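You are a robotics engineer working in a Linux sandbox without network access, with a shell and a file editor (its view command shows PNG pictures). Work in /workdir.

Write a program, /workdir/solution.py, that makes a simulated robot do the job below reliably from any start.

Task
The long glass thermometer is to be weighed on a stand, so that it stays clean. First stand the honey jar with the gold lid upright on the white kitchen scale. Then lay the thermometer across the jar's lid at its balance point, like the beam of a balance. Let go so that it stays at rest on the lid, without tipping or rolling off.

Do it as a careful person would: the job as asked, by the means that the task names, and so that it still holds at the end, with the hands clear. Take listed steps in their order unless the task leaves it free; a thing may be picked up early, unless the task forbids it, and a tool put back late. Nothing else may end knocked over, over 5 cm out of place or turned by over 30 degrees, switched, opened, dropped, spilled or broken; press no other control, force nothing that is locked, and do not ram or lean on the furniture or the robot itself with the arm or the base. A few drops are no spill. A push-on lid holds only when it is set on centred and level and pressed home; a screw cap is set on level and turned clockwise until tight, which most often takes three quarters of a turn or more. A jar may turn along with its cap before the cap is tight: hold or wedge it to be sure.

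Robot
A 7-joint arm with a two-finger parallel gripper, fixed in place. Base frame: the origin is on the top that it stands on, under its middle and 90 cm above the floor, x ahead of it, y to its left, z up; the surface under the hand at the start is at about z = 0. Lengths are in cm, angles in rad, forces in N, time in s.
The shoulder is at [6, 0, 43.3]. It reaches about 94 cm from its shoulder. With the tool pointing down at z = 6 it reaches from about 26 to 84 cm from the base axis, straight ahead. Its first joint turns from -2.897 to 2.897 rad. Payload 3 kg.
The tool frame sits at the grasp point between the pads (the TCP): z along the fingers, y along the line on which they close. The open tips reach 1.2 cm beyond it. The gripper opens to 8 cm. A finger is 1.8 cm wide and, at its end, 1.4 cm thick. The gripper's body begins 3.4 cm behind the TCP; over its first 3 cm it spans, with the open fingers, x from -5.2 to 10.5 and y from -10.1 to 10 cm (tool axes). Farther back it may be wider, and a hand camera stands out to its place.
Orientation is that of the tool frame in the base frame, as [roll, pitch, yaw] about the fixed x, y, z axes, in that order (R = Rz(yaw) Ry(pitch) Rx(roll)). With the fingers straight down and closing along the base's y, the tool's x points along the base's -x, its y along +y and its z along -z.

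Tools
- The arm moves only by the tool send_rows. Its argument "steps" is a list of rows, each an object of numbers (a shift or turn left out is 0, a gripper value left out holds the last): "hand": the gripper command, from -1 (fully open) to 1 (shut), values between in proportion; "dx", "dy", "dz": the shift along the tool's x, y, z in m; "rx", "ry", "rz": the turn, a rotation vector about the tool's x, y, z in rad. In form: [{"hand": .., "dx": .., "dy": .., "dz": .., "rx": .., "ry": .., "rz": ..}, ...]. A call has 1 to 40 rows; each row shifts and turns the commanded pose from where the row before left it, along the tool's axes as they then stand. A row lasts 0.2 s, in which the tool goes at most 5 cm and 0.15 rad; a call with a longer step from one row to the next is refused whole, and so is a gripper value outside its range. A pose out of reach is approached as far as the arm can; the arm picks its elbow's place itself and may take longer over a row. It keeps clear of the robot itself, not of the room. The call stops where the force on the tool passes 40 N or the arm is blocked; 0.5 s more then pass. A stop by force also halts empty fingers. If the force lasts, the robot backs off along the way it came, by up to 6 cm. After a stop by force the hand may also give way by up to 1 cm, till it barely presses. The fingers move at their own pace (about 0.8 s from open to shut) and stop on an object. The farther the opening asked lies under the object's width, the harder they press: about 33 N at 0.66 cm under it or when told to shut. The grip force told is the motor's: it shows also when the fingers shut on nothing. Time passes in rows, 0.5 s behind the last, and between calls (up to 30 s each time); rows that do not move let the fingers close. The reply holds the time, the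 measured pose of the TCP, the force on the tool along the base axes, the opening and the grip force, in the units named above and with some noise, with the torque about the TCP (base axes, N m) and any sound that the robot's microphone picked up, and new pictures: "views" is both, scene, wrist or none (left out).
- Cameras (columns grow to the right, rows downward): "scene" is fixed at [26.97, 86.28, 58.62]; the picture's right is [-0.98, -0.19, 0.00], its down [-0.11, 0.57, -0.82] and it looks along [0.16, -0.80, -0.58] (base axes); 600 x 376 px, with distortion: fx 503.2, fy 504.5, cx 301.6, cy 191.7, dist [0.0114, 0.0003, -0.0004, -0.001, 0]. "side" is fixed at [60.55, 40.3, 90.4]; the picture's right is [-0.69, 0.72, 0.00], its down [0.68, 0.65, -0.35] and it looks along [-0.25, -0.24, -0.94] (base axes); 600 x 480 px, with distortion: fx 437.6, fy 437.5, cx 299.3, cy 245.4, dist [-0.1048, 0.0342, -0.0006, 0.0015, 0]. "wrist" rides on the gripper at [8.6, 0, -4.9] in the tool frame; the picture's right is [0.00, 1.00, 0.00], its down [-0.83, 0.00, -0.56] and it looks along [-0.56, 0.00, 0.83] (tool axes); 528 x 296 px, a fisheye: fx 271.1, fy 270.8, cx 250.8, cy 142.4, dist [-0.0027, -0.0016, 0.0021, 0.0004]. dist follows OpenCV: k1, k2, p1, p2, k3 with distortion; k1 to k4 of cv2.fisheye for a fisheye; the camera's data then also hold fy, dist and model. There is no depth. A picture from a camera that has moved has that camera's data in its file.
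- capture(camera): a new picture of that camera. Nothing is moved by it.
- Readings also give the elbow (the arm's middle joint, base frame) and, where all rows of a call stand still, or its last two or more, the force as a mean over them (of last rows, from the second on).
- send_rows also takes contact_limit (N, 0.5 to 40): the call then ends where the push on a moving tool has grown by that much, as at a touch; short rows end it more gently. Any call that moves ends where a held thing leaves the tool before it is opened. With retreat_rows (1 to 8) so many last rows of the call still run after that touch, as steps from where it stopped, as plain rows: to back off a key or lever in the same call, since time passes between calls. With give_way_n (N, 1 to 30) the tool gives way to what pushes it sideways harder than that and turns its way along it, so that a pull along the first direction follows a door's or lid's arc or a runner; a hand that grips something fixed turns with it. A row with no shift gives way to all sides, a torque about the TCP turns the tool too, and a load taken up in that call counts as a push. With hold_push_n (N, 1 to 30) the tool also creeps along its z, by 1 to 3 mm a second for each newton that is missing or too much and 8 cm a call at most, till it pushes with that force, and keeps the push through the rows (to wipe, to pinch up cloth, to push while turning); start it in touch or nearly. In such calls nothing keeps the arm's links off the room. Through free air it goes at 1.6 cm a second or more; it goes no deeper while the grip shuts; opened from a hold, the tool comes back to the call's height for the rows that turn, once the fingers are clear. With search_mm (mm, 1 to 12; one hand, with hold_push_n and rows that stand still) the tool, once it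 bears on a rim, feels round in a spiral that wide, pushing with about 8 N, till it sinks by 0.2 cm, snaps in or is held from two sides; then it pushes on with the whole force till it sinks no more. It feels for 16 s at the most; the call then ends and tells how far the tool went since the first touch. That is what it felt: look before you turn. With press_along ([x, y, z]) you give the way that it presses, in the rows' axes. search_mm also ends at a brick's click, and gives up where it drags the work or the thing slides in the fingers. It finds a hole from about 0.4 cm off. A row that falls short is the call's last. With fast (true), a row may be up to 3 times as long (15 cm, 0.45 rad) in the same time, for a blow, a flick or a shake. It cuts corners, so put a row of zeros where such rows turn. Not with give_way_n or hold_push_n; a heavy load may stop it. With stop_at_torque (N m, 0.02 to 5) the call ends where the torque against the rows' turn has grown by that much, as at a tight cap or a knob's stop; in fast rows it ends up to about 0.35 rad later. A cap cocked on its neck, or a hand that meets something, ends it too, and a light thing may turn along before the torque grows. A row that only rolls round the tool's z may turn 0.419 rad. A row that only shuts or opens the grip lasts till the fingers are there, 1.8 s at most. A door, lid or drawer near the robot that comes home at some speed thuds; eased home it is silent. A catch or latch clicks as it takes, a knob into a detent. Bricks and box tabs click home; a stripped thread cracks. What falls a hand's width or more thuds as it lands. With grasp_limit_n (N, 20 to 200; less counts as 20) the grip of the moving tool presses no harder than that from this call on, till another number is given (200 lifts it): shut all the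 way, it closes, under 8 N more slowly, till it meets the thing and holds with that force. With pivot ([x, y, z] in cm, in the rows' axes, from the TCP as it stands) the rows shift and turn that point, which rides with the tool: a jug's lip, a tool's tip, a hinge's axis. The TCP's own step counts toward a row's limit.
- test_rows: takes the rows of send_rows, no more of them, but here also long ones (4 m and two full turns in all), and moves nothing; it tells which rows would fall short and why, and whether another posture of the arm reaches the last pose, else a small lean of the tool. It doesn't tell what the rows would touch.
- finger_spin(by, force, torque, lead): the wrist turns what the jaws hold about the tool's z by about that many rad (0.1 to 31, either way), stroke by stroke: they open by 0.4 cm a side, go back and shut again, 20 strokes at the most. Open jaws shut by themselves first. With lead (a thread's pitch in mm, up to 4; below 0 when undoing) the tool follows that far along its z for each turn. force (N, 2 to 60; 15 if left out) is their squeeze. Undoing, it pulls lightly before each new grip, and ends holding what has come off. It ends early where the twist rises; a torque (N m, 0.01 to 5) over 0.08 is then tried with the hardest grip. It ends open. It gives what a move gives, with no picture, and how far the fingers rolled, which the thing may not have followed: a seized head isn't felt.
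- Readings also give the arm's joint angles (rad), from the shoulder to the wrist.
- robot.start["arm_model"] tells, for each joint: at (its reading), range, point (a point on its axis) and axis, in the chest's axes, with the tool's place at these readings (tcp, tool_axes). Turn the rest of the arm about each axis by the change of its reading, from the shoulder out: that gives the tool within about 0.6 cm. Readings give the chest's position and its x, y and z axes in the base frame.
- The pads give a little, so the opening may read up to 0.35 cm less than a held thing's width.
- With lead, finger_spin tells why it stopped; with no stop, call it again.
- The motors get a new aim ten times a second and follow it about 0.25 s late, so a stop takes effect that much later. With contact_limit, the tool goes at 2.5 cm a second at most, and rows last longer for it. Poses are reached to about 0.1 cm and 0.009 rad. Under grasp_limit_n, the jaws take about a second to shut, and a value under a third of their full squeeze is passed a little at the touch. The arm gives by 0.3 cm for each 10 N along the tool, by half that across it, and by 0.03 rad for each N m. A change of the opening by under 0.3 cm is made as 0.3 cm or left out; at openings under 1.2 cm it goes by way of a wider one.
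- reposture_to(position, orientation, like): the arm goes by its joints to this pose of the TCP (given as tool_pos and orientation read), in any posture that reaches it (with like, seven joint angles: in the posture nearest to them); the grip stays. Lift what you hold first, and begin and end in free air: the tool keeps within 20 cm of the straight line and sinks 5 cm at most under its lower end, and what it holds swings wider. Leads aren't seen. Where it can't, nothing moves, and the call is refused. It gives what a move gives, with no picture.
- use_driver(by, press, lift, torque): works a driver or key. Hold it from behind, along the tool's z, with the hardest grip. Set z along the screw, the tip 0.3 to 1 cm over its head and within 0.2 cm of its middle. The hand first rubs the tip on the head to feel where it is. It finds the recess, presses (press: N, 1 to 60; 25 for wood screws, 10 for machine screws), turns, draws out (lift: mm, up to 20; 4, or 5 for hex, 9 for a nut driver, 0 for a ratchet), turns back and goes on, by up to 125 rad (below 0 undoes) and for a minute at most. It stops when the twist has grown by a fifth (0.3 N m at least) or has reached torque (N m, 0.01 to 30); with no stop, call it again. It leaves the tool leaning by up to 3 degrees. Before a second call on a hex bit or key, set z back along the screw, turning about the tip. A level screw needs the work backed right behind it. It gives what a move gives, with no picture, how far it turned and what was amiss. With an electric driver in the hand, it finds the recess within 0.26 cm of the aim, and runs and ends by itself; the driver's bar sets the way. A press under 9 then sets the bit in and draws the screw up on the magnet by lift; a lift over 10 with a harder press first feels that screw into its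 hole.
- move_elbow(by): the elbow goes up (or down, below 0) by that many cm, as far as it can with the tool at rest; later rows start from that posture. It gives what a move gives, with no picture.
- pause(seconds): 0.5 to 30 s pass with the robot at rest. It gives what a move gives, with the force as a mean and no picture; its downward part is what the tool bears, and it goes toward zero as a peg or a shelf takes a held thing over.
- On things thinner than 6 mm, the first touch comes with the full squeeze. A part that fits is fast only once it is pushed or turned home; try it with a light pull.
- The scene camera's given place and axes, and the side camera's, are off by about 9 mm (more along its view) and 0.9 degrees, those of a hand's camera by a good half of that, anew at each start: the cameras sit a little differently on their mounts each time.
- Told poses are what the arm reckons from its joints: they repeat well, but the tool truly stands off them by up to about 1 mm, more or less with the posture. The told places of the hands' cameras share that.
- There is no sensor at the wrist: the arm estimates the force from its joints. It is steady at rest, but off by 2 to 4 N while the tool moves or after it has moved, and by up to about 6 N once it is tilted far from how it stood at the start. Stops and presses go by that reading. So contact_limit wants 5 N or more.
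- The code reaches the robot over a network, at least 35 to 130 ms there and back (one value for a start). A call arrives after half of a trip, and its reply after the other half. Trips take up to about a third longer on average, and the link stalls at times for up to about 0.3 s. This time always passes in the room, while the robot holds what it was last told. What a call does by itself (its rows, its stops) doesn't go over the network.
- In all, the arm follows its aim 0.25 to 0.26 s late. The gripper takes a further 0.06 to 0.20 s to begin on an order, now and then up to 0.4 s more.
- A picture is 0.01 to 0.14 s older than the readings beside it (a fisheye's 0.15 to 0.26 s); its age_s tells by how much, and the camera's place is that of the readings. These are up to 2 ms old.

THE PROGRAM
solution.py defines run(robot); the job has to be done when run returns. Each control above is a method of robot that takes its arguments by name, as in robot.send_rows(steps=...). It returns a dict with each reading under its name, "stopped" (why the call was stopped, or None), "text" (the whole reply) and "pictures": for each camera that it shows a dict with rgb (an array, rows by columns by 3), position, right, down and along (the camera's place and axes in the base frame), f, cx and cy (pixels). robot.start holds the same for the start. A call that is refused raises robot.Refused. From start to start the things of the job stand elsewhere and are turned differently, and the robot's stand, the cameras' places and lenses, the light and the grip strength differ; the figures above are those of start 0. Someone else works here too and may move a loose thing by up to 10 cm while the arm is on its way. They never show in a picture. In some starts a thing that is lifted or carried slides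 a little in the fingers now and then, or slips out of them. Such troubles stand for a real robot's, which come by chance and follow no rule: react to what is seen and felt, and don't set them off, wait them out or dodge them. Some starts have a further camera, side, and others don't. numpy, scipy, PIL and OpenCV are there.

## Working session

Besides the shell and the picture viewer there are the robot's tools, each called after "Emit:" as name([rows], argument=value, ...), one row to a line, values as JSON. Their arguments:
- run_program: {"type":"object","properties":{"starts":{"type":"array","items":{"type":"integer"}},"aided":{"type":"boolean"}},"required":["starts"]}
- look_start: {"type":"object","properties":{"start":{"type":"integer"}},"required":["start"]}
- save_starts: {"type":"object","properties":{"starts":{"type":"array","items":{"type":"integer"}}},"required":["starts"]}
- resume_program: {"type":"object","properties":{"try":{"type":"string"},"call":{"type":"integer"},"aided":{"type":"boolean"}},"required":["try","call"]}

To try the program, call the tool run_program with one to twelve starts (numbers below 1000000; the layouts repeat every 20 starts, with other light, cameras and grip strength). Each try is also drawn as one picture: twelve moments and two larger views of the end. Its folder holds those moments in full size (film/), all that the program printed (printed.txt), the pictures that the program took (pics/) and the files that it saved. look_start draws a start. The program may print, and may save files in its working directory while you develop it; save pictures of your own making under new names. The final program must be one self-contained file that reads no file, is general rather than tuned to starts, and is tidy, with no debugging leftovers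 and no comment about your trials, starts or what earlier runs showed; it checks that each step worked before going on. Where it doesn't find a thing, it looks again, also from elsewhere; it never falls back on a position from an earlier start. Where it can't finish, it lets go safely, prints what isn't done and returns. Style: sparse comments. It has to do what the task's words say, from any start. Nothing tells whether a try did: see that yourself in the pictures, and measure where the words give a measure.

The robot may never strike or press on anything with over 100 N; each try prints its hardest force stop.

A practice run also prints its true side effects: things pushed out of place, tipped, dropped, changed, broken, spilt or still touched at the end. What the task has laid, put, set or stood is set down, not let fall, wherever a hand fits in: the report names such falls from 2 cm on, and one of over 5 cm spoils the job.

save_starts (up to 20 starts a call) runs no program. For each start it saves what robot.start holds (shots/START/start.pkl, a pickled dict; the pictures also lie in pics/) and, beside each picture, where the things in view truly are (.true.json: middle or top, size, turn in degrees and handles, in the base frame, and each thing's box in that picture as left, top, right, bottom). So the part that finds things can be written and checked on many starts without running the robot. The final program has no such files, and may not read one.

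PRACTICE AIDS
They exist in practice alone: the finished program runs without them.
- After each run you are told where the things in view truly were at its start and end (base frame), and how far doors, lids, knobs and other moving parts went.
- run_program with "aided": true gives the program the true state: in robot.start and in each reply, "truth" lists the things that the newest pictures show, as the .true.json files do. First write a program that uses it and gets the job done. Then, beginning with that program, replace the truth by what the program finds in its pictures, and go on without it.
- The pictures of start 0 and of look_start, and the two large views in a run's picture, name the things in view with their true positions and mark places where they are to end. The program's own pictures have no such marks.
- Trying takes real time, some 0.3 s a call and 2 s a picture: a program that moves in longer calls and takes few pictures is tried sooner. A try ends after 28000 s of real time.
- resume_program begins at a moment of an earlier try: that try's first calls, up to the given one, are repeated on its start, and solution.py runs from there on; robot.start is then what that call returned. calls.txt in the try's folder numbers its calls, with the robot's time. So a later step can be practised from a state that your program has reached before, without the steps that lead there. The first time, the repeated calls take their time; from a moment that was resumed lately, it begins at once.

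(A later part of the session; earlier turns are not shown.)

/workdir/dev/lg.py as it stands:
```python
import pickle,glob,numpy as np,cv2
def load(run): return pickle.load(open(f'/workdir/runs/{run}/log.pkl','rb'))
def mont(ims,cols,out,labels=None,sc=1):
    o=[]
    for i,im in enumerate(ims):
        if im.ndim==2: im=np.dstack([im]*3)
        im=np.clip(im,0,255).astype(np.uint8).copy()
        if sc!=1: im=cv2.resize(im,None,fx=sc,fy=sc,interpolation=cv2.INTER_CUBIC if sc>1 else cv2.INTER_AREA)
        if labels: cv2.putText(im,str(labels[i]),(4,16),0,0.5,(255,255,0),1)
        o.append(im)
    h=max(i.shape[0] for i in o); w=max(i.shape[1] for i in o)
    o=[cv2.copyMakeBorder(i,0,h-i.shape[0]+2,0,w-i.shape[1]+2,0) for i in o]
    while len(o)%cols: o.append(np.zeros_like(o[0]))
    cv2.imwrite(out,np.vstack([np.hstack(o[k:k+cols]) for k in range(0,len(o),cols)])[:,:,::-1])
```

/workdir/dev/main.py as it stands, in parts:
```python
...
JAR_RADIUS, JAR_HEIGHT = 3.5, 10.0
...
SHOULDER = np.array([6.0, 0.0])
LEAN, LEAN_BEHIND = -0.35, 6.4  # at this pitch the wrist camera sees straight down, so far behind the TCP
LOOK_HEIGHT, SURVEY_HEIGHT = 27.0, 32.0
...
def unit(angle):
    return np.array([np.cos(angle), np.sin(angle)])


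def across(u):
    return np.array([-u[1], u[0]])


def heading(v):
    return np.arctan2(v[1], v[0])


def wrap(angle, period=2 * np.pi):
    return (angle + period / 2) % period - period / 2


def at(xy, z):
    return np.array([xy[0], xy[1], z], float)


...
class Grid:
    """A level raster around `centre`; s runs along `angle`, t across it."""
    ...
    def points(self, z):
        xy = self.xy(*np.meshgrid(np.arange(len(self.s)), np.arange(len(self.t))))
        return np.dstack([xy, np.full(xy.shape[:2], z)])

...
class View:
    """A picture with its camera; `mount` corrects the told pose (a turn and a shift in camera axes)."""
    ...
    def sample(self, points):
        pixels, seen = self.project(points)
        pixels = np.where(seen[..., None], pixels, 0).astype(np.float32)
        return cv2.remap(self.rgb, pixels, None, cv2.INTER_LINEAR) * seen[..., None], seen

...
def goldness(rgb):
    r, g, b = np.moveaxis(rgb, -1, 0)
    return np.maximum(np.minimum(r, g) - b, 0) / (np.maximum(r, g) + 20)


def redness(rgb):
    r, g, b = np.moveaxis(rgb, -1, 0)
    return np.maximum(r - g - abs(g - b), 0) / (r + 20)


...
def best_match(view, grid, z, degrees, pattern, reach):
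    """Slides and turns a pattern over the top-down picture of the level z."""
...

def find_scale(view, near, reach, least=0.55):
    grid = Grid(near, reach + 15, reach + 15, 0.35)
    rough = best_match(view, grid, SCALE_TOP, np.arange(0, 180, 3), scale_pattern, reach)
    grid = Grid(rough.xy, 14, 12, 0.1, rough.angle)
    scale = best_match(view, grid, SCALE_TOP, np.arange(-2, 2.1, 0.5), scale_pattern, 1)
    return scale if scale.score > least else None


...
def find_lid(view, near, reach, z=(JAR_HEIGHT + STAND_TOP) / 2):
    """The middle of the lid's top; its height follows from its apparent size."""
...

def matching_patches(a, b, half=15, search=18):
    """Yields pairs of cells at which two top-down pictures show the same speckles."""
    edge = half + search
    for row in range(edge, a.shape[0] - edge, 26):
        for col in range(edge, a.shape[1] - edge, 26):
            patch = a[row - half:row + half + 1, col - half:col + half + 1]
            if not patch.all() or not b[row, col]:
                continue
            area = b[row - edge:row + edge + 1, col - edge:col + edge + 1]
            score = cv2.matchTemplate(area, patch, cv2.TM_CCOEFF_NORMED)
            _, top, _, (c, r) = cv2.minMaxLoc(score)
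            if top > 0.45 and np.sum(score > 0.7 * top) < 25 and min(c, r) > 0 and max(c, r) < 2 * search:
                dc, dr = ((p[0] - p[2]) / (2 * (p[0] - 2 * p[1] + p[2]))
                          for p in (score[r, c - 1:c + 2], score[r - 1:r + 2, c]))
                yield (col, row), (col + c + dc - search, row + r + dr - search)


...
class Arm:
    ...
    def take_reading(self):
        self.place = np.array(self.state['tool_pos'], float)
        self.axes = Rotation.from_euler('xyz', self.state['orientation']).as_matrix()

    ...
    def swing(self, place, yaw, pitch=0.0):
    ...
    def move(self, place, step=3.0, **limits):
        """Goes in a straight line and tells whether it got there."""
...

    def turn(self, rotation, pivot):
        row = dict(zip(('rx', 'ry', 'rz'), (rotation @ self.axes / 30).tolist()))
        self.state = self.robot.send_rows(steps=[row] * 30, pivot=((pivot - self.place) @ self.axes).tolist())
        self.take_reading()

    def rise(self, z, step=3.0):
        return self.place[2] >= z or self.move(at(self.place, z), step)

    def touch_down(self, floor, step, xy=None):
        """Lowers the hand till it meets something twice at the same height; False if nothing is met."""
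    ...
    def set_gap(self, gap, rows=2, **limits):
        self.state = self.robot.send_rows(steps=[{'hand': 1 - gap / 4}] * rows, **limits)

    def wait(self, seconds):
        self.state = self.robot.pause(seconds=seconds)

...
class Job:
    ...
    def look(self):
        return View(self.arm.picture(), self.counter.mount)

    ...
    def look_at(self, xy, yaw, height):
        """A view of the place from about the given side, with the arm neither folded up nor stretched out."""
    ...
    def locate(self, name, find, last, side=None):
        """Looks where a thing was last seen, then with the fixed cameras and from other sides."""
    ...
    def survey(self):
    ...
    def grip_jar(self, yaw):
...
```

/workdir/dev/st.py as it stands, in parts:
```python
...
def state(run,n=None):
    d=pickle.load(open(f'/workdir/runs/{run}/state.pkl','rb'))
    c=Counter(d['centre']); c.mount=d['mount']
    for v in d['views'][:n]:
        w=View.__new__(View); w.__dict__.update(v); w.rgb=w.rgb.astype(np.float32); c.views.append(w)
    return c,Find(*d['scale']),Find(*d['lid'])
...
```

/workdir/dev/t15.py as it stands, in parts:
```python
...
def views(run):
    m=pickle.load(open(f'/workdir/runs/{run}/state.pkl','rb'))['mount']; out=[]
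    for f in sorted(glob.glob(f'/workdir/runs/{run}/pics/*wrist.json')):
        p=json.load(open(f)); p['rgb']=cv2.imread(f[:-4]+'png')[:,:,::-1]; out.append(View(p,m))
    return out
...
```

Emit:
run_program(starts=[41,42,43], aided=true)

```text
start 41: the program ran to its end; ended at 106 s after 49 calls; force stops 0; side effects: honey jar tipped; picture: runs/026_start41/film.png
truly, at the start (base frame, cm): honey jar middle [51.7, 38.3, 4.8], turned -93.0 degrees; kitchen scale pan top [33.1, 23.5, 1.8], turned -135.0 degrees; lab thermometer middle [54.3, 15.8, 0.6], turned 23.0 degrees; lid middle [51.7, 38.3, 9.3], turned -93.0 degrees; kitchen scale tare button middle [21.8, 26.9, 1.9], slid to -0.0 (shut 0.0, open 0.2); kitchen scale middle [31.8, 24.8, 0.9], turned -135.0 degrees
truly, at the end (base frame, cm): honey jar middle [52.7, 37.8, 3.5], turned 108.0 degrees; kitchen scale pan top [33.1, 23.5, 1.8], turned -135.0 degrees; lab thermometer middle [54.3, 15.8, 0.6], turned 23.0 degrees; lid middle [57.0, 39.1, 3.5], turned 108.0 degrees; kitchen scale middle [31.8, 24.8, 0.9], turned -135.0 degrees; kettle switch middle [70.2, 16.9, 3.8], turned to 0.0 degrees (shut 0.0, open 14.0); tea towel middle [76.5, 62.4, 0.3], its own corners [[71.4, 81.9, 0.1], [71.2, 81.4, 0.3], [71.8, 81.1, 0.4], [72.1, 80.8, 0.6]], 26% lying open; measuring jug middle [85.9, 36.5, 7.3], turned -135.0 degrees; kitchen scale tare button middle [21.8, 26.9, 1.9], slid to -0.0 (shut 0.0, open 0.2)
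truly, parts that move: kitchen scale tare button slides from 0 (shut) to 2 (open) mm: -0 at the start, -0 to -0 on the way, -0 at the end; kettle lid turns from 0 (shut) to 82 (open) degrees: -0 at the start, -0 to -0 on the way, -0 at the end; kettle switch turns from 0 (shut) to 14 (open) degrees: 0 at the start, 0 to 0 on the way, 0 at the end; narrow top drawer slides from 0 (shut) to 420 (open) mm: 0 at the start, 0 to 0 on the way, 0 at the end
dir 18.334303703313306
grip [51.64, 38.26, 9.34] [0.141, 0.894, 0.419, 1.82, 0.627, 0.796, -2.337] 5.88 [1.3, 1.6, 0.4] None
tilted [48.8, 41.78, 6.58] [1.527, 1.084, -0.632, 1.756, -0.23, 0.757, -0.972] 5.89 [1.4, 0.5, -2.1] None
down [48.74, 41.78, 6.49] [1.529, 1.086, -0.632, 1.756, -0.237, 0.756, -0.965] 5.88 [1.3, 1.9, -2.7] stopped in row 3: the force on the tool changed by as much as was asked; the commanded pose now lies on the row's line, as far along as the tool got
turned [55.9, 39.72, 5.01] [0.932, 0.944, -0.255, 1.735, 0.422, 0.52, 0.086] 5.82 [1.3, 2.8, -6.7] None

start 42: the program ran to its end; ended at 108 s after 49 calls; force stops 2, the hardest at 62 N; side effects: none; picture: runs/026_start42/film.png
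truly, at the start (base frame, cm): honey jar middle [53.7, 37.8, 4.8], turned 118.0 degrees; kitchen scale pan top [33.1, 23.5, 1.8], turned -135.0 degrees; lab thermometer middle [58.5, 23.1, 0.6], turned 69.0 degrees; lid middle [53.7, 37.8, 9.3], turned 118.0 degrees; kitchen scale middle [31.8, 24.8, 0.9], turned -135.0 degrees; kettle switch middle [70.2, 16.9, 3.8], turned to 0.0 degrees (shut 0.0, open 14.0); kettle lid middle [77.8, 8.8, 21.5], turned to -0.0 degrees (shut 0.0, open 82.0); kettle middle [75.1, 8.2, 11.4], turned -165.0 degrees; kitchen scale tare button middle [21.8, 26.9, 1.9], slid to -0.0 (shut 0.0, open 0.2); kettle base middle [78.1, 9.0, 1.2], turned -165.0 degrees; narrow top drawer middle [32.5, 17.0, -15.2], slid to 0.0 (shut 0.0, open 42.0); stock pot lid middle [38.5, -27.2, 27.9], turned -127.0 degrees; stock pot middle [38.5, -27.2, 16.1], turned -127.0 degrees
truly, at the end (base frame, cm): honey jar middle [54.3, 38.6, 4.8], turned 115.0 degrees; kitchen scale pan top [33.1, 23.5, 1.8], turned -135.0 degrees; lab thermometer middle [58.5, 23.1, 0.6], turned 69.0 degrees; lid middle [54.3, 38.6, 9.3], turned 115.0 degrees; kitchen scale middle [31.8, 24.8, 0.9], turned -135.0 degrees; kettle switch middle [70.2, 16.9, 3.8], turned to 0.0 degrees (shut 0.0, open 14.0); kitchen scale tare button middle [21.8, 26.9, 1.9], slid to -0.0 (shut 0.0, open 0.2); measuring jug middle [85.9, 36.5, 7.3], turned -135.0 degrees; kettle lid middle [77.8, 8.8, 21.5], turned to -0.0 degrees (shut 0.0, open 82.0); tea towel middle [76.5, 62.4, 0.3], its own corners [[71.4, 81.9, 0.1], [71.2, 81.4, 0.3], [71.8, 81.1, 0.4], [72.1, 80.8, 0.6]], 26% lying open
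truly, parts that move: kettle switch turns from 0 (shut) to 14 (open) degrees: 0 at the start, 0 to 0 on the way, 0 at the end; kettle lid turns from 0 (shut) to 82 (open) degrees: -0 at the start, -0 to -0 on the way, -0 at the end; kitchen scale tare button slides from 0 (shut) to 2 (open) mm: -0 at the start, -0 to -0 on the way, -0 at the end; narrow top drawer slides from 0 (shut) to 420 (open) mm: 0 at the start, 0 to 0 on the way, 0 at the end
dir -100.20339937212451
grip [53.68, 37.83, 9.36] [0.147, 0.913, 0.394, 1.766, 0.632, 0.82, -2.32] 5.86 [2.2, -2.7, 3.9] None
tilted [50.87, 41.97, 9.75] [1.356, 0.918, -0.531, 1.805, -0.173, 0.681, -1.121] 5.78 [1.5, -1.0, 3.9] stopped in row 27: the force on the tool passed its limit at 40 N (the readings are from after the stop); the commanded pose is now the measured one
down [50.87, 41.95, 9.79] [1.349, 0.915, -0.524, 1.803, -0.176, 0.686, -1.122] 5.78 [0.8, -1.5, -1.3] stopped in row 2: the force on the tool changed by as much as was asked; the commanded pose now lies on the row's line, as far along as the tool got
turned [52.18, 33.27, 7.43] [0.234, 0.778, 0.332, 2.044, -0.644, 0.394, -0.319] 0.0 [0.2, -0.6, 0.9] None

start 43: the program ran to its end; ended at 94 s after 49 calls; force stops 2, the hardest at 50 N; side effects: none; picture: runs/026_start43/film.png
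truly, at the start (base frame, cm): honey jar middle [61.9, 45.2, 4.8], turned 113.0 degrees; kitchen scale pan top [33.1, 23.5, 1.8], turned -135.0 degrees; lab thermometer middle [57.6, 19.3, 0.6], turned -116.0 degrees; lid middle [61.9, 45.2, 9.3], turned 113.0 degrees; kettle lid middle [77.8, 8.8, 21.5], turned to -0.0 degrees (shut 0.0, open 82.0); kettle middle [75.1, 8.2, 11.4], turned -165.0 degrees; kettle switch middle [70.2, 16.9, 3.8], turned to 0.0 degrees (shut 0.0, open 14.0); kitchen scale middle [31.8, 24.8, 0.9], turned -135.0 degrees; stock pot lid middle [38.5, -27.2, 27.9], turned -127.0 degrees; stock pot middle [38.5, -27.2, 16.1], turned -127.0 degrees; kettle base middle [78.1, 9.0, 1.2], turned -165.0 degrees; induction plate middle [37.1, -25.8, 3.3], turned -135.0 degrees; kitchen scale tare button middle [21.8, 26.9, 1.9], slid to -0.0 (shut 0.0, open 0.2); induction plate plug middle [74.3, -27.6, 22.0], turned -135.0 degrees; induction plate cord middle [69.0, -27.2, 5.4]; narrow top drawer middle [32.5, 17.0, -15.2], slid to 0.0 (shut 0.0, open 42.0)
truly, at the end (base frame, cm): honey jar middle [60.3, 47.3, 4.8], turned 115.0 degrees; kitchen scale pan top [33.1, 23.5, 1.8], turned -135.0 degrees; lab thermometer middle [57.6, 19.3, 0.6], turned -116.0 degrees; lid middle [60.3, 47.3, 9.3], turned 115.0 degrees; tea towel middle [76.5, 62.4, 0.3], its own corners [[71.4, 81.9, 0.1], [71.2, 81.4, 0.3], [71.8, 81.1, 0.4], [72.1, 80.8, 0.6]], 26% lying open; measuring jug middle [85.9, 36.5, 7.3], turned -135.0 degrees; kettle switch middle [70.2, 16.9, 3.8], turned to 0.0 degrees (shut 0.0, open 14.0); kitchen scale middle [31.8, 24.8, 0.9], turned -135.0 degrees
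truly, parts that move: kettle lid turns from 0 (shut) to 82 (open) degrees: -0 at the start, -0 to -0 on the way, -0 at the end; kettle switch turns from 0 (shut) to 14 (open) degrees: 0 at the start, 0 to 0 on the way, 0 at the end; kitchen scale tare button slides from 0 (shut) to 2 (open) mm: -0 at the start, -0 to -0 on the way, -0 at the end; narrow top drawer slides from 0 (shut) to 420 (open) mm: 0 at the start, 0 to 0 on the way, 0 at the end
dir 139.69970729073287
grip [61.78, 45.14, 9.34] [0.234, 1.211, 0.431, 1.204, 0.422, 1.016, -2.086] 5.88 [0.6, -2.4, -1.1] None
tilted [58.76, 49.33, 9.52] [1.11, 1.168, -0.36, 1.197, -0.279, 0.99, -1.154] 5.84 [-2.8, -0.8, -3.0] stopped in row 28: the force on the tool passed its limit at 40 N (the readings are from after the stop); the commanded pose is now the measured one
down [58.81, 49.32, 9.53] [1.107, 1.168, -0.356, 1.194, -0.281, 0.991, -1.155] 5.81 [-2.7, -0.7, -2.9] stopped in row 3: the force on the tool changed by as much as was asked; the commanded pose now lies on the row's line, as far along as the tool got
turned [58.64, 48.5, 7.36] [0.616, 1.056, 0.161, 1.393, -0.223, 0.7, -1.569] 6.33 [0.1, 0.0, -6.9] None
```

```bash
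cd /workdir/dev && python - <<'E'
s=open('main.py').read()
a=s.index('    def turn(self'); b=s.index('    def rise(self')
s=s[:a]+s[b:]
open('main.py','w').write(s)
E
cat > topple.py <<'E'

def lay_down(job, d):
    arm = job.arm
    job.lid = job.locate('jar', find_lid, job.lid)
    b = heading(job.lid.xy - SHOULDER)
    yaw = b + wrap(d + np.pi / 2 - b, np.pi)
    job.grip_jar(yaw) or job.grip_jar(yaw)
    arm.move(arm.place + [0, 0, 1.6], 0.6)
    rot = at(across(unit(d)), 0) * 0.78
    row = dict(zip(('rx', 'ry', 'rz'), (rot @ arm.axes / 10).tolist()))
    arm.state = job.robot.send_rows(steps=[row] * 10, pivot=[0, 0, 3.8]); arm.take_reading()
    arm.touch_down(6, 0.3)
    arm.set_gap(8, rows=4)
    arm.move(arm.place - 7 * arm.axes[:, 2], 1)
    arm.rise(22); job.picked_at = None
    arm.swing(at(job.lid.xy, 27), b)
    arm.wait(4)
E
cat > x6.py <<'E'

import pickle
def truth_of(state, name):
    return next((t for t in state.get('truth', []) if t['name'] == name), None)
def run(robot):
    job = Job(robot)
    job.survey()
    rng = np.random.default_rng(int(abs(job.lid.xy[0]) * 1e4))
    d = rng.uniform(-np.pi, np.pi)
    if abs(wrap(d - 2.36)) < 0.9: d += np.pi
    print('dir', round(np.degrees(d)))
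    lay_down(job, d)
    log = []
    arm = job.arm
    def show(tag): print(tag, arm.state['tool_pos'], arm.gap, arm.state['ft_force'], (arm.state['stopped'] or '')[:50])
    xy = job.lid.xy
    def keep(v, tag, st):
        log.append((tag, {**v.__dict__, 'rgb': v.rgb.astype(np.uint8)}, st.get('truth')))
    for turn in (0, 1.2, -1.2, 2.4):
        v = job.look_at(xy, heading(xy) + turn, LOOK_HEIGHT); keep(v, 'side', arm.state)
    for name in job.fixed_cameras:
        st = robot.capture(camera=name)
        keep(View(st['pictures'][name]), name, st)
    T = [t for t in (l[2] for l in log) if truth_of({'truth': t}, 'lid')][-1]
    lid, mid = (np.array(truth_of({'truth': T}, n)['centre'][:2]) for n in ('lid', 'honey jar'))
    for yaw in (heading(lid) + 1.5, heading(lid)):
        arm.swing(at(lid + LEAN_BEHIND * unit(yaw), LOOK_HEIGHT), yaw, LEAN)
        v = job.look(); keep(v, 'top', arm.state)
    lid, mid = (np.array(truth_of(arm.state, n)['centre'][:2]) for n in ('lid', 'honey jar'))
    a = heading(lid - mid); b = heading(lid)
    yaw = b + wrap(a - b, np.pi)
    arm.swing(at(lid, 22), yaw); arm.move(at(lid, 11))
    v = job.look(); keep(v, 'close', arm.state)
    arm.touch_down(4.0, 1); show('down')
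    arm.set_gap(0, grasp_limit_n=20); show('grip')
    arm.move(at(mid - 2 * unit(a), 11.2), 0.5); show('lifted')
    v = job.look(); keep(v, 'hang', arm.state); print(truth_of(arm.state, 'honey jar'))
    arm.touch_down(8.5, 0.3); show('set')
    v = job.look(); keep(v, 'stand', arm.state); print(truth_of(arm.state, 'honey jar'), find_lid(v, arm.place, 3, 10))
    arm.set_gap(8, rows=4); arm.rise(14, 0.5); arm.rise(22)
    pickle.dump(log, open('log.pkl', 'wb'))
E
cat main.py topple.py x6.py > ../solution.py
```

```text
(no output)
```

Emit:
run_program(starts=[41,42,43,44], aided=true)

```text
start 41: the program ran to its end; ended at 112 s after 55 calls; force stops 0; side effects: none; picture: runs/027_start41/film.png
truly, at the start (base frame, cm): honey jar middle [51.7, 38.3, 4.8], turned -93.0 degrees; kitchen scale pan top [33.1, 23.5, 1.8], turned -135.0 degrees; lab thermometer middle [54.3, 15.8, 0.6], turned 23.0 degrees; lid middle [51.7, 38.3, 9.3], turned -93.0 degrees; kitchen scale tare button middle [21.8, 26.9, 1.9], slid to -0.0 (shut 0.0, open 0.2); kitchen scale middle [31.8, 24.8, 0.9], turned -135.0 degrees
truly, at the end (base frame, cm): honey jar middle [53.7, 33.3, 4.8], turned -32.0 degrees; kitchen scale pan top [33.1, 23.5, 1.8], turned -135.0 degrees; lab thermometer middle [54.3, 15.8, 0.6], turned 23.0 degrees; lid middle [53.7, 33.3, 9.3], turned -32.0 degrees; kettle switch middle [70.2, 16.9, 3.8], turned to 0.0 degrees (shut 0.0, open 14.0); kitchen scale middle [31.8, 24.8, 0.9], turned -135.0 degrees; kettle lid middle [77.8, 8.8, 21.5], turned to -0.0 degrees (shut 0.0, open 82.0); measuring jug middle [85.9, 36.5, 7.3], turned -135.0 degrees; kettle middle [75.1, 8.2, 11.4], turned -165.0 degrees; kitchen scale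 tare button middle [21.8, 26.9, 1.9], slid to -0.0 (shut 0.0, open 0.2); kettle base middle [78.1, 9.0, 1.2], turned -165.0 degrees; tea towel middle [76.5, 62.4, 0.3], its own corners [[71.4, 81.9, 0.1], [71.2, 81.4, 0.3], [71.8, 81.1, 0.4], [72.1, 80.8, 0.6]], 26% lying open
truly, parts that move: kitchen scale tare button slides from 0 (shut) to 2 (open) mm: -0 at the start, -0 to -0 on the way, -0 at the end; kettle switch turns from 0 (shut) to 14 (open) degrees: 0 at the start, 0 to 0 on the way, 0 at the end; kettle lid turns from 0 (shut) to 82 (open) degrees: -0 at the start, -0 to -0 on the way, -0 at the end; narrow top drawer slides from 0 (shut) to 420 (open) mm: 0 at the start, 0 to 0 on the way, 0 at the end
dir 18
down [61.51, 32.77, 3.99] 8.0 [0.3, 0.5, 1.4] 
grip [61.5, 32.77, 4.0] 5.85 [0.3, 0.4, 1.2] 
lifted [54.9, 33.21, 11.26] 5.8 [2.6, 1.3, -6.0] 
{'name': 'honey jar', 'centre': [54.6, 33.2, 6.0], 'size': [7.0, 7.0, 9.6], 'yaw': -31.0, 'tilt': 6, 'foot_top_z': [0.8, 11.3]}
set [54.85, 33.25, 10.23] 5.8 [2.0, 1.2, -4.8] stopped in row 2: the force on the tool changed by
{'name': 'honey jar', 'centre': [54.6, 33.3, 5.1], 'size': [7.0, 7.0, 9.6], 'yaw': -31.0, 'tilt': 6, 'foot_top_z': [-0.2, 10.3]} Find(score=np.float64(0.8392857142857143), xy=array([55.44082182, 33.28190252]), angle=0.0, z=np.float64(10.181464000598185))

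start 42: the program ran to its end; ended at 105 s after 55 calls; force stops 0; side effects: none; picture: runs/027_start42/film.png
truly, at the start (base frame, cm): honey jar middle [53.7, 37.8, 4.8], turned 118.0 degrees; kitchen scale pan top [33.1, 23.5, 1.8], turned -135.0 degrees; lab thermometer middle [58.5, 23.1, 0.6], turned 69.0 degrees; lid middle [53.7, 37.8, 9.3], turned 118.0 degrees; kitchen scale middle [31.8, 24.8, 0.9], turned -135.0 degrees; kettle switch middle [70.2, 16.9, 3.8], turned to 0.0 degrees (shut 0.0, open 14.0); kettle lid middle [77.8, 8.8, 21.5], turned to -0.0 degrees (shut 0.0, open 82.0); kettle middle [75.1, 8.2, 11.4], turned -165.0 degrees; kitchen scale tare button middle [21.8, 26.9, 1.9], slid to -0.0 (shut 0.0, open 0.2); kettle base middle [78.1, 9.0, 1.2], turned -165.0 degrees; narrow top drawer middle [32.5, 17.0, -15.2], slid to 0.0 (shut 0.0, open 42.0); stock pot lid middle [38.5, -27.2, 27.9], turned -127.0 degrees; stock pot middle [38.5, -27.2, 16.1], turned -127.0 degrees
truly, at the end (base frame, cm): honey jar middle [49.1, 34.0, 4.8], turned 113.0 degrees; kitchen scale pan top [33.1, 23.5, 1.8], turned -135.0 degrees; lab thermometer middle [58.5, 23.1, 0.6], turned 69.0 degrees; lid middle [49.1, 34.0, 9.3], turned 113.0 degrees; kitchen scale middle [31.8, 24.8, 0.9], turned -135.0 degrees; kettle switch middle [70.2, 16.9, 3.8], turned to 0.0 degrees (shut 0.0, open 14.0); kitchen scale tare button middle [21.8, 26.9, 1.9], slid to -0.0 (shut 0.0, open 0.2); kettle lid middle [77.8, 8.8, 21.5], turned to -0.0 degrees (shut 0.0, open 82.0); kettle middle [75.1, 8.2, 11.4], turned -165.0 degrees; measuring jug middle [85.9, 36.5, 7.3], turned -135.0 degrees; kettle base middle [78.1, 9.0, 1.2],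 turned -165.0 degrees; narrow top drawer middle [32.5, 17.0, -15.2], slid to 0.0 (shut 0.0, open 42.0)
truly, parts that move: kettle switch turns from 0 (shut) to 14 (open) degrees: 0 at the start, 0 to 0 on the way, 0 at the end; kettle lid turns from 0 (shut) to 82 (open) degrees: -0 at the start, -0 to -0 on the way, -0 at the end; kitchen scale tare button slides from 0 (shut) to 2 (open) mm: -0 at the start, -0 to -0 on the way, -0 at the end; narrow top drawer slides from 0 (shut) to 420 (open) mm: 0 at the start, 0 to 0 on the way, 0 at the end
dir 60
down [51.22, 34.14, 6.55] 7.99 [2.4, -0.3, 0.0] stopped in row 1: the force on the tool changed by
grip [51.22, 34.13, 6.55] 6.94 [1.9, -0.7, -0.4] 
lifted [49.17, 34.06, 11.12] 6.94 [1.2, 0.6, -3.8] 
{'name': 'honey jar', 'centre': [49.2, 34.0, 9.4], 'size': [7.0, 7.0, 9.6], 'yaw': 113.0, 'tilt': 0, 'foot_top_z': [4.6, 14.2]}
set [49.24, 34.06, 8.48] 6.94 [0.5, 0.2, -4.5] 
{'name': 'honey jar', 'centre': [49.2, 34.1, 6.7], 'size': [7.0, 7.0, 9.6], 'yaw': 113.0, 'tilt': 0, 'foot_top_z': [1.9, 11.5]} None

start 43: the program ran to its end; ended at 100 s after 55 calls; force stops 0; side effects: none; picture: runs/027_start43/film.png
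truly, at the start (base frame, cm): honey jar middle [61.9, 45.2, 4.8], turned 113.0 degrees; kitchen scale pan top [33.1, 23.5, 1.8], turned -135.0 degrees; lab thermometer middle [57.6, 19.3, 0.6], turned -116.0 degrees; lid middle [61.9, 45.2, 9.3], turned 113.0 degrees; kettle lid middle [77.8, 8.8, 21.5], turned to -0.0 degrees (shut 0.0, open 82.0); kettle middle [75.1, 8.2, 11.4], turned -165.0 degrees; kettle switch middle [70.2, 16.9, 3.8], turned to 0.0 degrees (shut 0.0, open 14.0); kitchen scale middle [31.8, 24.8, 0.9], turned -135.0 degrees; stock pot lid middle [38.5, -27.2, 27.9], turned -127.0 degrees; stock pot middle [38.5, -27.2, 16.1], turned -127.0 degrees; kettle base middle [78.1, 9.0, 1.2], turned -165.0 degrees; induction plate middle [37.1, -25.8, 3.3], turned -135.0 degrees; kitchen scale tare button middle [21.8, 26.9, 1.9], slid to -0.0 (shut 0.0, open 0.2); induction plate plug middle [74.3, -27.6, 22.0], turned -135.0 degrees; induction plate cord middle [69.0, -27.2, 5.4]; narrow top drawer middle [32.5, 17.0, -15.2], slid to 0.0 (shut 0.0, open 42.0)
truly, at the end (base frame, cm): honey jar middle [56.8, 42.9, 4.8], turned 171.0 degrees; kitchen scale pan top [33.1, 23.5, 1.8], turned -135.0 degrees; lab thermometer middle [57.6, 19.3, 0.6], turned -116.0 degrees; lid middle [56.8, 42.9, 9.3], turned 171.0 degrees; measuring jug middle [85.9, 36.5, 7.3], turned -135.0 degrees; tea towel middle [76.5, 62.4, 0.3], its own corners [[71.4, 81.9, 0.1], [71.2, 81.4, 0.3], [71.8, 81.1, 0.4], [72.1, 80.8, 0.6]], 26% lying open; kettle switch middle [70.2, 16.9, 3.8], turned to 0.0 degrees (shut 0.0, open 14.0); kitchen scale middle [31.8, 24.8, 0.9], turned -135.0 degrees; kettle lid middle [77.8, 8.8, 21.5], turned to -0.0 degrees (shut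 0.0, open 82.0); kettle middle [75.1, 8.2, 11.4], turned -165.0 degrees; kitchen scale tare button middle [21.8, 26.9, 1.9], slid to -0.0 (shut 0.0, open 0.2)
truly, parts that move: kettle lid turns from 0 (shut) to 82 (open) degrees: -0 at the start, -0 to -0 on the way, -0 at the end; kettle switch turns from 0 (shut) to 14 (open) degrees: 0 at the start, 0 to 0 on the way, 0 at the end; kitchen scale tare button slides from 0 (shut) to 2 (open) mm: -0 at the start, -0 to -0 on the way, -0 at the end; narrow top drawer slides from 0 (shut) to 420 (open) mm: 0 at the start, 0 to 0 on the way, 0 at the end
dir 290
down [56.98, 37.2, 3.99] 8.01 [-0.7, -0.3, 0.4] 
grip [56.99, 37.19, 3.99] 5.88 [-0.1, -0.4, 0.1] 
lifted [56.68, 43.77, 11.08] 5.81 [-1.1, -0.9, -6.0] 
{'name': 'honey jar', 'centre': [56.7, 43.2, 6.2], 'size': [7.0, 7.0, 9.6], 'yaw': 171.0, 'tilt': 5, 'foot_top_z': [1.0, 11.3]}
set [56.75, 43.79, 9.94] 5.81 [-0.5, 0.2, -3.9] stopped in row 3: the force on the tool changed by
{'name': 'honey jar', 'centre': [56.8, 43.3, 5.0], 'size': [7.0, 7.0, 9.6], 'yaw': 171.0, 'tilt': 5, 'foot_top_z': [-0.1, 10.1]} Find(score=np.float64(0.6463414634146342), xy=array([56.62803482, 43.89303431]), angle=0.0, z=np.float64(9.870645344147954))

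start 44: the program ran to its end; ended at 102 s after 55 calls; force stops 0; side effects: none; picture: runs/027_start44/film.png
truly, at the start (base frame, cm): honey jar middle [56.0, 50.9, 4.8], turned -118.0 degrees; kitchen scale pan top [33.1, 23.5, 1.8], turned -135.0 degrees; lab thermometer middle [55.2, 22.6, 0.6], turned -135.0 degrees; lid middle [56.0, 50.9, 9.3], turned -118.0 degrees; kitchen scale middle [31.8, 24.7, 0.9], turned -135.0 degrees; kitchen scale tare button middle [21.8, 26.9, 1.9], slid to -0.0 (shut 0.0, open 0.2); kettle switch middle [70.2, 16.8, 3.8], turned to 0.0 degrees (shut 0.0, open 14.0); kettle lid middle [77.8, 8.8, 21.5], turned to -0.0 degrees (shut 0.0, open 82.0); kettle middle [75.1, 8.1, 11.4], turned -165.0 degrees; narrow top drawer middle [32.5, 17.0, -15.2], slid to 0.0 (shut 0.0, open 42.0)
truly, at the end (base frame, cm): honey jar middle [55.3, 52.6, 4.8], turned -97.0 degrees; kitchen scale pan top [33.1, 23.5, 1.8], turned -135.0 degrees; lab thermometer middle [55.2, 22.6, 0.6], turned -135.0 degrees; lid middle [55.3, 52.6, 9.3], turned -94.0 degrees; tea towel middle [76.5, 62.3, 0.3], its own corners [[71.4, 81.9, 0.1], [71.2, 81.4, 0.3], [71.8, 81.1, 0.4], [72.1, 80.8, 0.6]], 26% lying open; measuring jug middle [85.9, 36.4, 7.3], turned -135.0 degrees; kitchen scale middle [31.8, 24.7, 0.9], turned -135.0 degrees; kettle switch middle [70.2, 16.8, 3.8], turned to 0.0 degrees (shut 0.0, open 14.0)
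truly, parts that move: kitchen scale tare button slides from 0 (shut) to 2 (open) mm: -0 at the start, -0 to -0 on the way, -0 at the end; kettle switch turns from 0 (shut) to 14 (open) degrees: 0 at the start, 0 to 0 on the way, 0 at the end; kettle lid turns from 0 (shut) to 82 (open) degrees: -0 at the start, -0 to -0 on the way, -0 at the end; narrow top drawer slides from 0 (shut) to 420 (open) mm: 0 at the start, 0 to 0 on the way, 0 at the end
dir -145
down [49.83, 48.67, 3.96] 8.01 [0.3, 3.6, -3.7] 
grip [49.82, 48.67, 3.97] 5.85 [0.5, 3.7, -3.8] 
lifted [55.18, 52.07, 11.25] 5.85 [1.6, 3.0, -6.6] 
{'name': 'honey jar', 'centre': [55.4, 52.5, 6.4], 'size': [7.0, 7.0, 9.6], 'yaw': -99.0, 'tilt': 6, 'foot_top_z': [1.2, 11.6]}
set [55.26, 52.1, 9.73] 5.85 [0.8, 3.4, -8.3] stopped in row 3: the force on the tool changed by
{'name': 'honey jar', 'centre': [55.3, 52.4, 5.0], 'size': [7.0, 7.0, 9.6], 'yaw': -99.0, 'tilt': 4, 'foot_top_z': [-0.1, 10.0]} Find(score=np.float64(0.8852459016393442), xy=array([55.14498058, 52.07316284]), angle=0.0, z=np.float64(10.211610641513126))
```

```bash
cd /workdir/dev && cat > t18.py <<'E'
from main import *
from lg import mont
import pickle,glob
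def cases(runs=None):
    for d in sorted(glob.glob('/workdir/runs/02[6-9]_*')+glob.glob('/workdir/runs/03*')):
        try: L=pickle.load(open(d+'/log.pkl','rb'))
        except FileNotFoundError: continue
        for tag,dd,T in L:
            v=View.__new__(View); v.__dict__.update(dd); v.rgb=v.rgb.astype(np.float32)
            T={t['name']:t for t in T or []}
            if 'lid' in T and 'honey jar' in T:
                yield d.split('/')[-1],tag,v,np.array(T['honey jar']['centre']),np.array(T['lid']['centre'])
if __name__=='__main__':
    ims=[];lab=[]
    for run,tag,v,m,l in cases():
        if l[2]<5 and tag in('side','top','close','scene'):
            g=Grid(m,9,6,0.1,heading(l-m)); rgb,seen=v.sample(g.points(3.5))
            ims.append(np.vstack([rgb,np.dstack([redness(rgb)*500,goldness(rgb)*400,0*seen])])); lab.append(run[-2:]+tag)
    mont(ims,8,'a.png',lab)
E
python t18.py
```

```text
(no output)
```

View /workdir/dev/a.png

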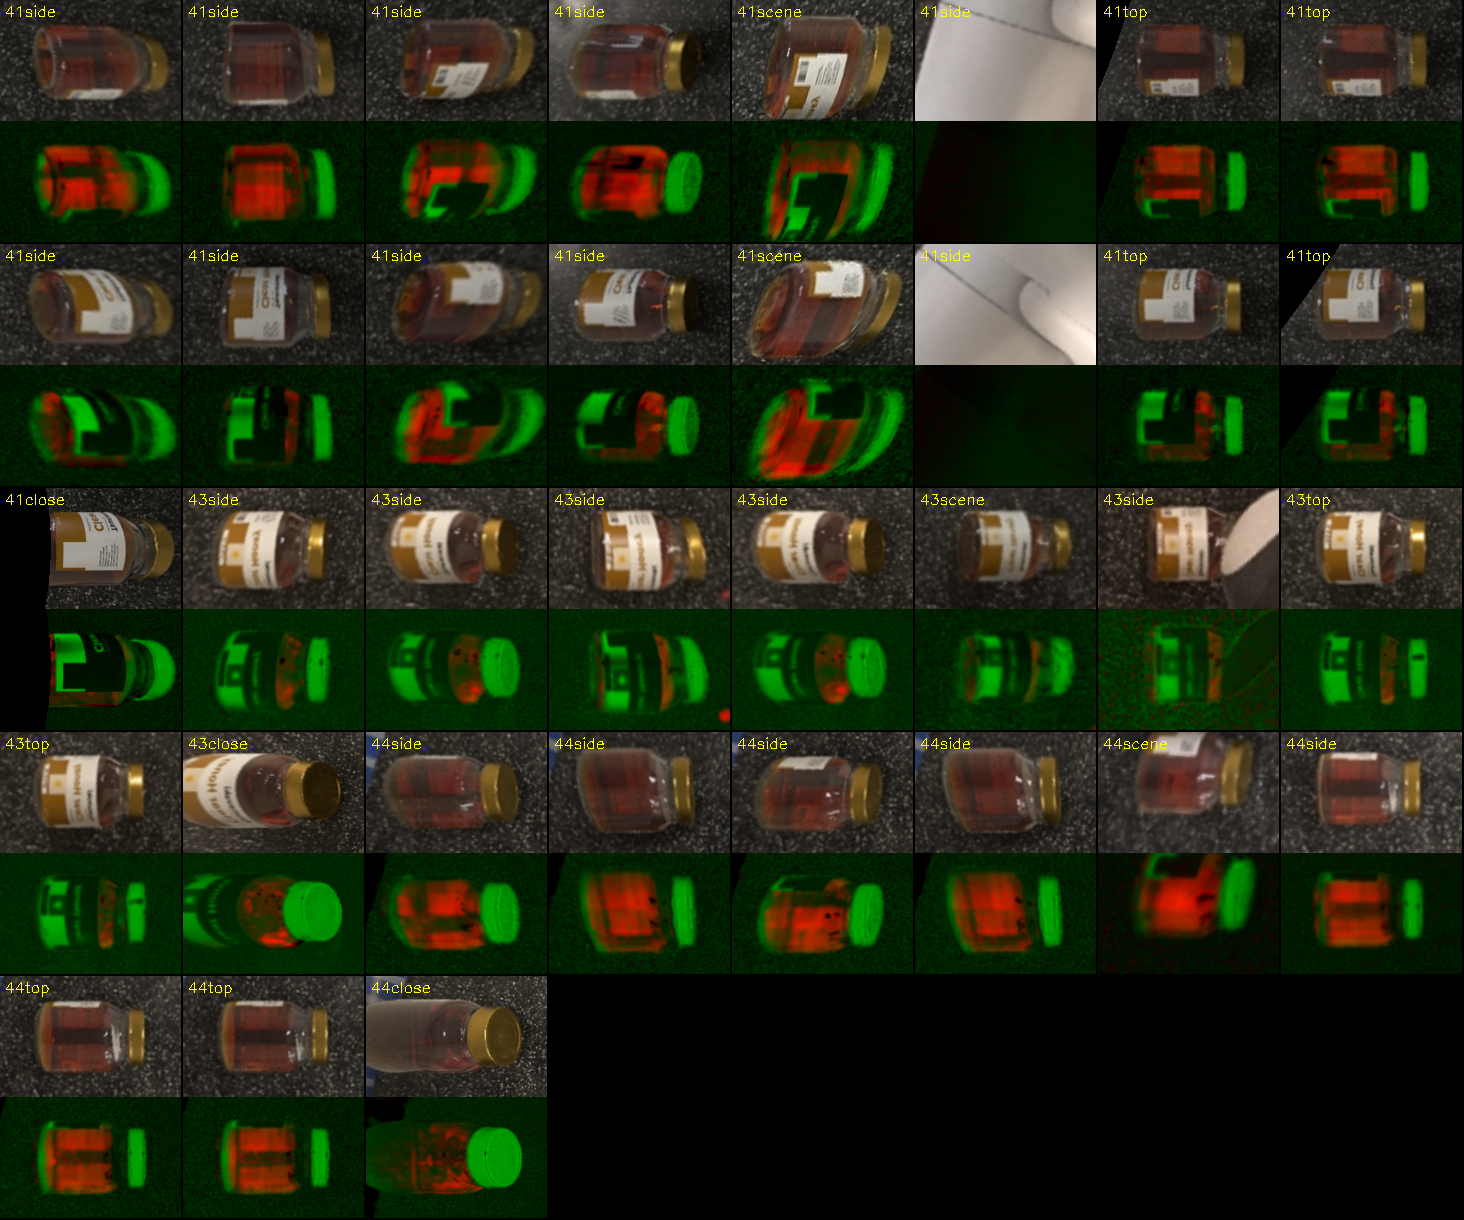

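```bash
cd /workdir/dev && python - <<'E'
s=open('main.py').read()
s=s.replace('''def find_scale(view, near, reach, least=0.55):
''','''def lying_lid_pattern(light, gold, red, seen, box):
    """A narrow gold band with red honey behind it."""
    faces = sum(box(gold, s=s, length=0.8, width=5.4) for s in (-1.25, 1.25))
    ends = sum(box(gold, t=t, length=1.3, width=1) for t in (-3.5, 3.5))
    honey = box(red, s=-3.2, length=1.4, width=6) - box(red, s=2, length=2, width=6)
    return (box(gold, length=1.3, width=5.4) - (faces + ends) / 4) * np.tanh(np.maximum(honey, 0) / 0.06)


def find_scale(view, near, reach, least=0.55):
''')
s=s.replace('''def matching_patches(a, b''','''def find_lying_lid(view, near, reach, least=0.1):
    """The middle of the lid of a jar on its side; the angle points from the jar's bottom to the lid."""
    grid = Grid(near, reach + 6, reach + 6, 0.25)
    rough = best_match(view, grid, JAR_RADIUS, np.arange(0, 360, 8), lying_lid_pattern, reach)
    grid = Grid(rough.xy, 7, 7, 0.1, rough.angle)
    lid = best_match(view, grid, JAR_RADIUS, np.arange(-8, 9), lying_lid_pattern, 1)
    return lid if lid.score > least else None


def matching_patches(a, b''')
open('main.py','w').write(s)
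E
cat > t19.py <<'E'
from t18 import *
from t15 import views
import time
o={}
for run,tag,v,m,l in cases():
    if tag in('hang','stand','close'): continue
    t=time.time(); f=find_lying_lid(v,m[:2]+[3,-2],14 if v.fisheye else 35,-1); u=find_lid(v,m[:2]+[3,-2],14)
    a=heading(l-m); d=f.xy-l[:2]
    o.setdefault(run+(' lying' if l[2]<5 else ' UP'),[]).append('%s %.2f (%+.1f %+.1f %+.0f)%s'%(tag[:2] if v.fisheye else tag.upper(),f.score,d@unit(a),d@across(unit(a)),np.degrees(wrap(f.angle-a)),' UP%.2f'%u.score if u else ''))
for k,v in o.items(): print(k,' | '.join(v))
print(time.time()-t)
for v in views('022_start28')[7:]:
    f=find_lying_lid(v,np.array([48.5,41.4]),14,-1); print('%.2f'%f.score,(f.xy-[39.8,50]).round(1),round(np.degrees(f.angle))-135,end=' | ')
print()
for run in ('022_start39','022_start21','022_start50','022_start55','022_start56'):
    print(run,end=' ')
    for v in views(run):
        if v.place[2]>25:
            f=find_lying_lid(v,np.array([55,35.]),35,-1); print('%.2f'%f.score+('@%d,%d'%tuple(f.xy) if f.score>0.1 else ''),end=' ')
    print()
E
python t19.py
```

```text
026_start41 lying si 0.22 (+2.1 +0.0 -14) | si 0.24 (+0.7 +0.4 -1) | si 0.22 (+2.1 -0.4 +10) | si 0.22 (-0.9 +0.1 +7) | SCENE 0.21 (+1.5 -0.6 +3) | SIDE 0.02 (+0.1 -19.5 -89) | to 0.28 (+0.2 -0.1 -1) | to 0.29 (+0.2 -0.1 -1)
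026_start42 UP si 0.18 (+1.3 +1.2 +40) UP0.99 | si 0.18 (+0.5 +1.8 +116) UP1.00 | si 0.18 (+2.0 -0.8 -22) UP0.98 | si 0.18 (-2.5 +0.2 +122) UP0.94 | SCENE 0.18 (+1.0 -3.3 -64) UP0.69 | SIDE 0.01 (+2.3 -24.9 +22) | to 0.05 (-0.6 +0.7 +64) UP0.98 | to 0.05 (-0.6 +0.3 +87) UP0.99
026_start43 UP si 0.17 (+0.8 +1.3 +48) UP0.89 | si 0.17 (+1.0 +1.8 +104) UP0.94 | si 0.17 (+1.8 -0.3 -6) UP1.00 | si 0.16 (+0.9 +3.5 +130) UP0.80 | SCENE 0.06 (-0.3 -1.7 -96) UP0.77 | SIDE 0.11 (+0.0 -0.7 -6) UP0.70 | to 0.16 (+0.9 +3.3 +128) UP0.77 | to 0.01 (+12.5 -0.1 -134) UP0.96
027_start41 lying si 0.24 (-5.4 -1.3 -36) | si 0.24 (+0.4 +0.1 -1) | si 0.15 (-5.1 -1.9 +7) | si 0.24 (-0.7 +0.0 +4) | SCENE 0.17 (+1.6 +1.1 +30) | SIDE 0.01 (+2.3 -12.4 -68) | to 0.28 (-0.0 +0.0 +1) | to 0.28 (+0.1 -0.0 -0)
027_start42 UP si 0.17 (+1.0 +0.7 +24) UP1.00 | si 0.18 (-0.4 +1.4 +120) UP0.98 | si 0.18 (+1.5 -1.7 -48) UP0.91 | si 0.18 (-2.4 +0.3 +128) UP0.90 | SCENE 0.19 (+0.8 -3.8 -69) UP0.49 | SIDE 0.01 (+23.2 -30.7 +46) | to 0.03 (-2.4 +0.9 -14) UP0.98 | to 0.02 (-2.3 -0.1 +4) UP0.99
027_start43 lying si 0.22 (-0.1 -0.0 +2) | si 0.18 (-1.0 -0.1 -9) | si 0.22 (+1.1 +0.0 -9) | si 0.18 (-1.0 -0.1 -9) | SCENE 0.16 (+1.3 -0.3 +2) | SIDE 0.06 (-5.6 +1.0 -139) | to 0.23 (+0.2 -0.1 -1) | to 0.23 (+0.1 -0.1 -1)
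027_start44 lying si 0.20 (-1.0 -0.0 -4) | si 0.22 (-0.1 -0.1 -4) | si 0.21 (-0.9 +0.2 +4) | si 0.22 (-0.0 -0.1 -4) | SCENE 0.19 (-0.1 -2.8 +28) | SIDE 0.26 (-0.4 -0.5 -0) | to 0.28 (+0.1 +0.1 -0) | to 0.28 (+0.2 +0.1 -0)
0.07779860496520996
0.11 [14.  -6.4] -76 | 0.14 [ 2.7 -6.5] 48 | 0.16 [-0.3  1.1] 3 | 0.14 [-2.3  1. ] 41 | 0.20 [ 0.3 -0.1] -3 | 0.13 [ 7.3 -6.9] 177 | 0.18 [-1.1  1.6] 13 | 
022_start39 0.18@63,46 0.19@64,47 0.18@62,47 0.01 0.18@63,44 0.19@31,27 0.20@27,28 0.19@27,25 0.02 0.01 0.02 0.20@28,26 0.20@28,27 0.01 0.01 0.18@30,26 0.18@30,26 
022_start21 0.10@51,31 0.17@53,39 0.18@52,40 0.01 0.16@53,39 0.17@30,26 0.19@33,26 0.19@36,22 0.17@32,27 0.17@32,27 
022_start50 0.19@58,53 0.17@57,47 0.17@56,48 0.00 0.18@56,47 0.18@31,27 0.20@32,27 0.12@36,23 0.18@32,26 0.18@32,26 
022_start55 0.17@52,52 0.18@51,46 0.17@51,47 0.01 0.17@52,45 0.18@32,27 0.17@32,27 0.17@31,26 0.18@36,23 0.17@33,27 0.02 0.02 0.05 0.18@32,28 0.17@32,26 0.17@32,26 
022_start56 0.13@61,50 0.13@62,47 0.13@61,47 0.01 0.20@60,46 0.22@33,28 0.20@33,31 0.25@31,29 0.20@38,23 0.20@38,23 
```

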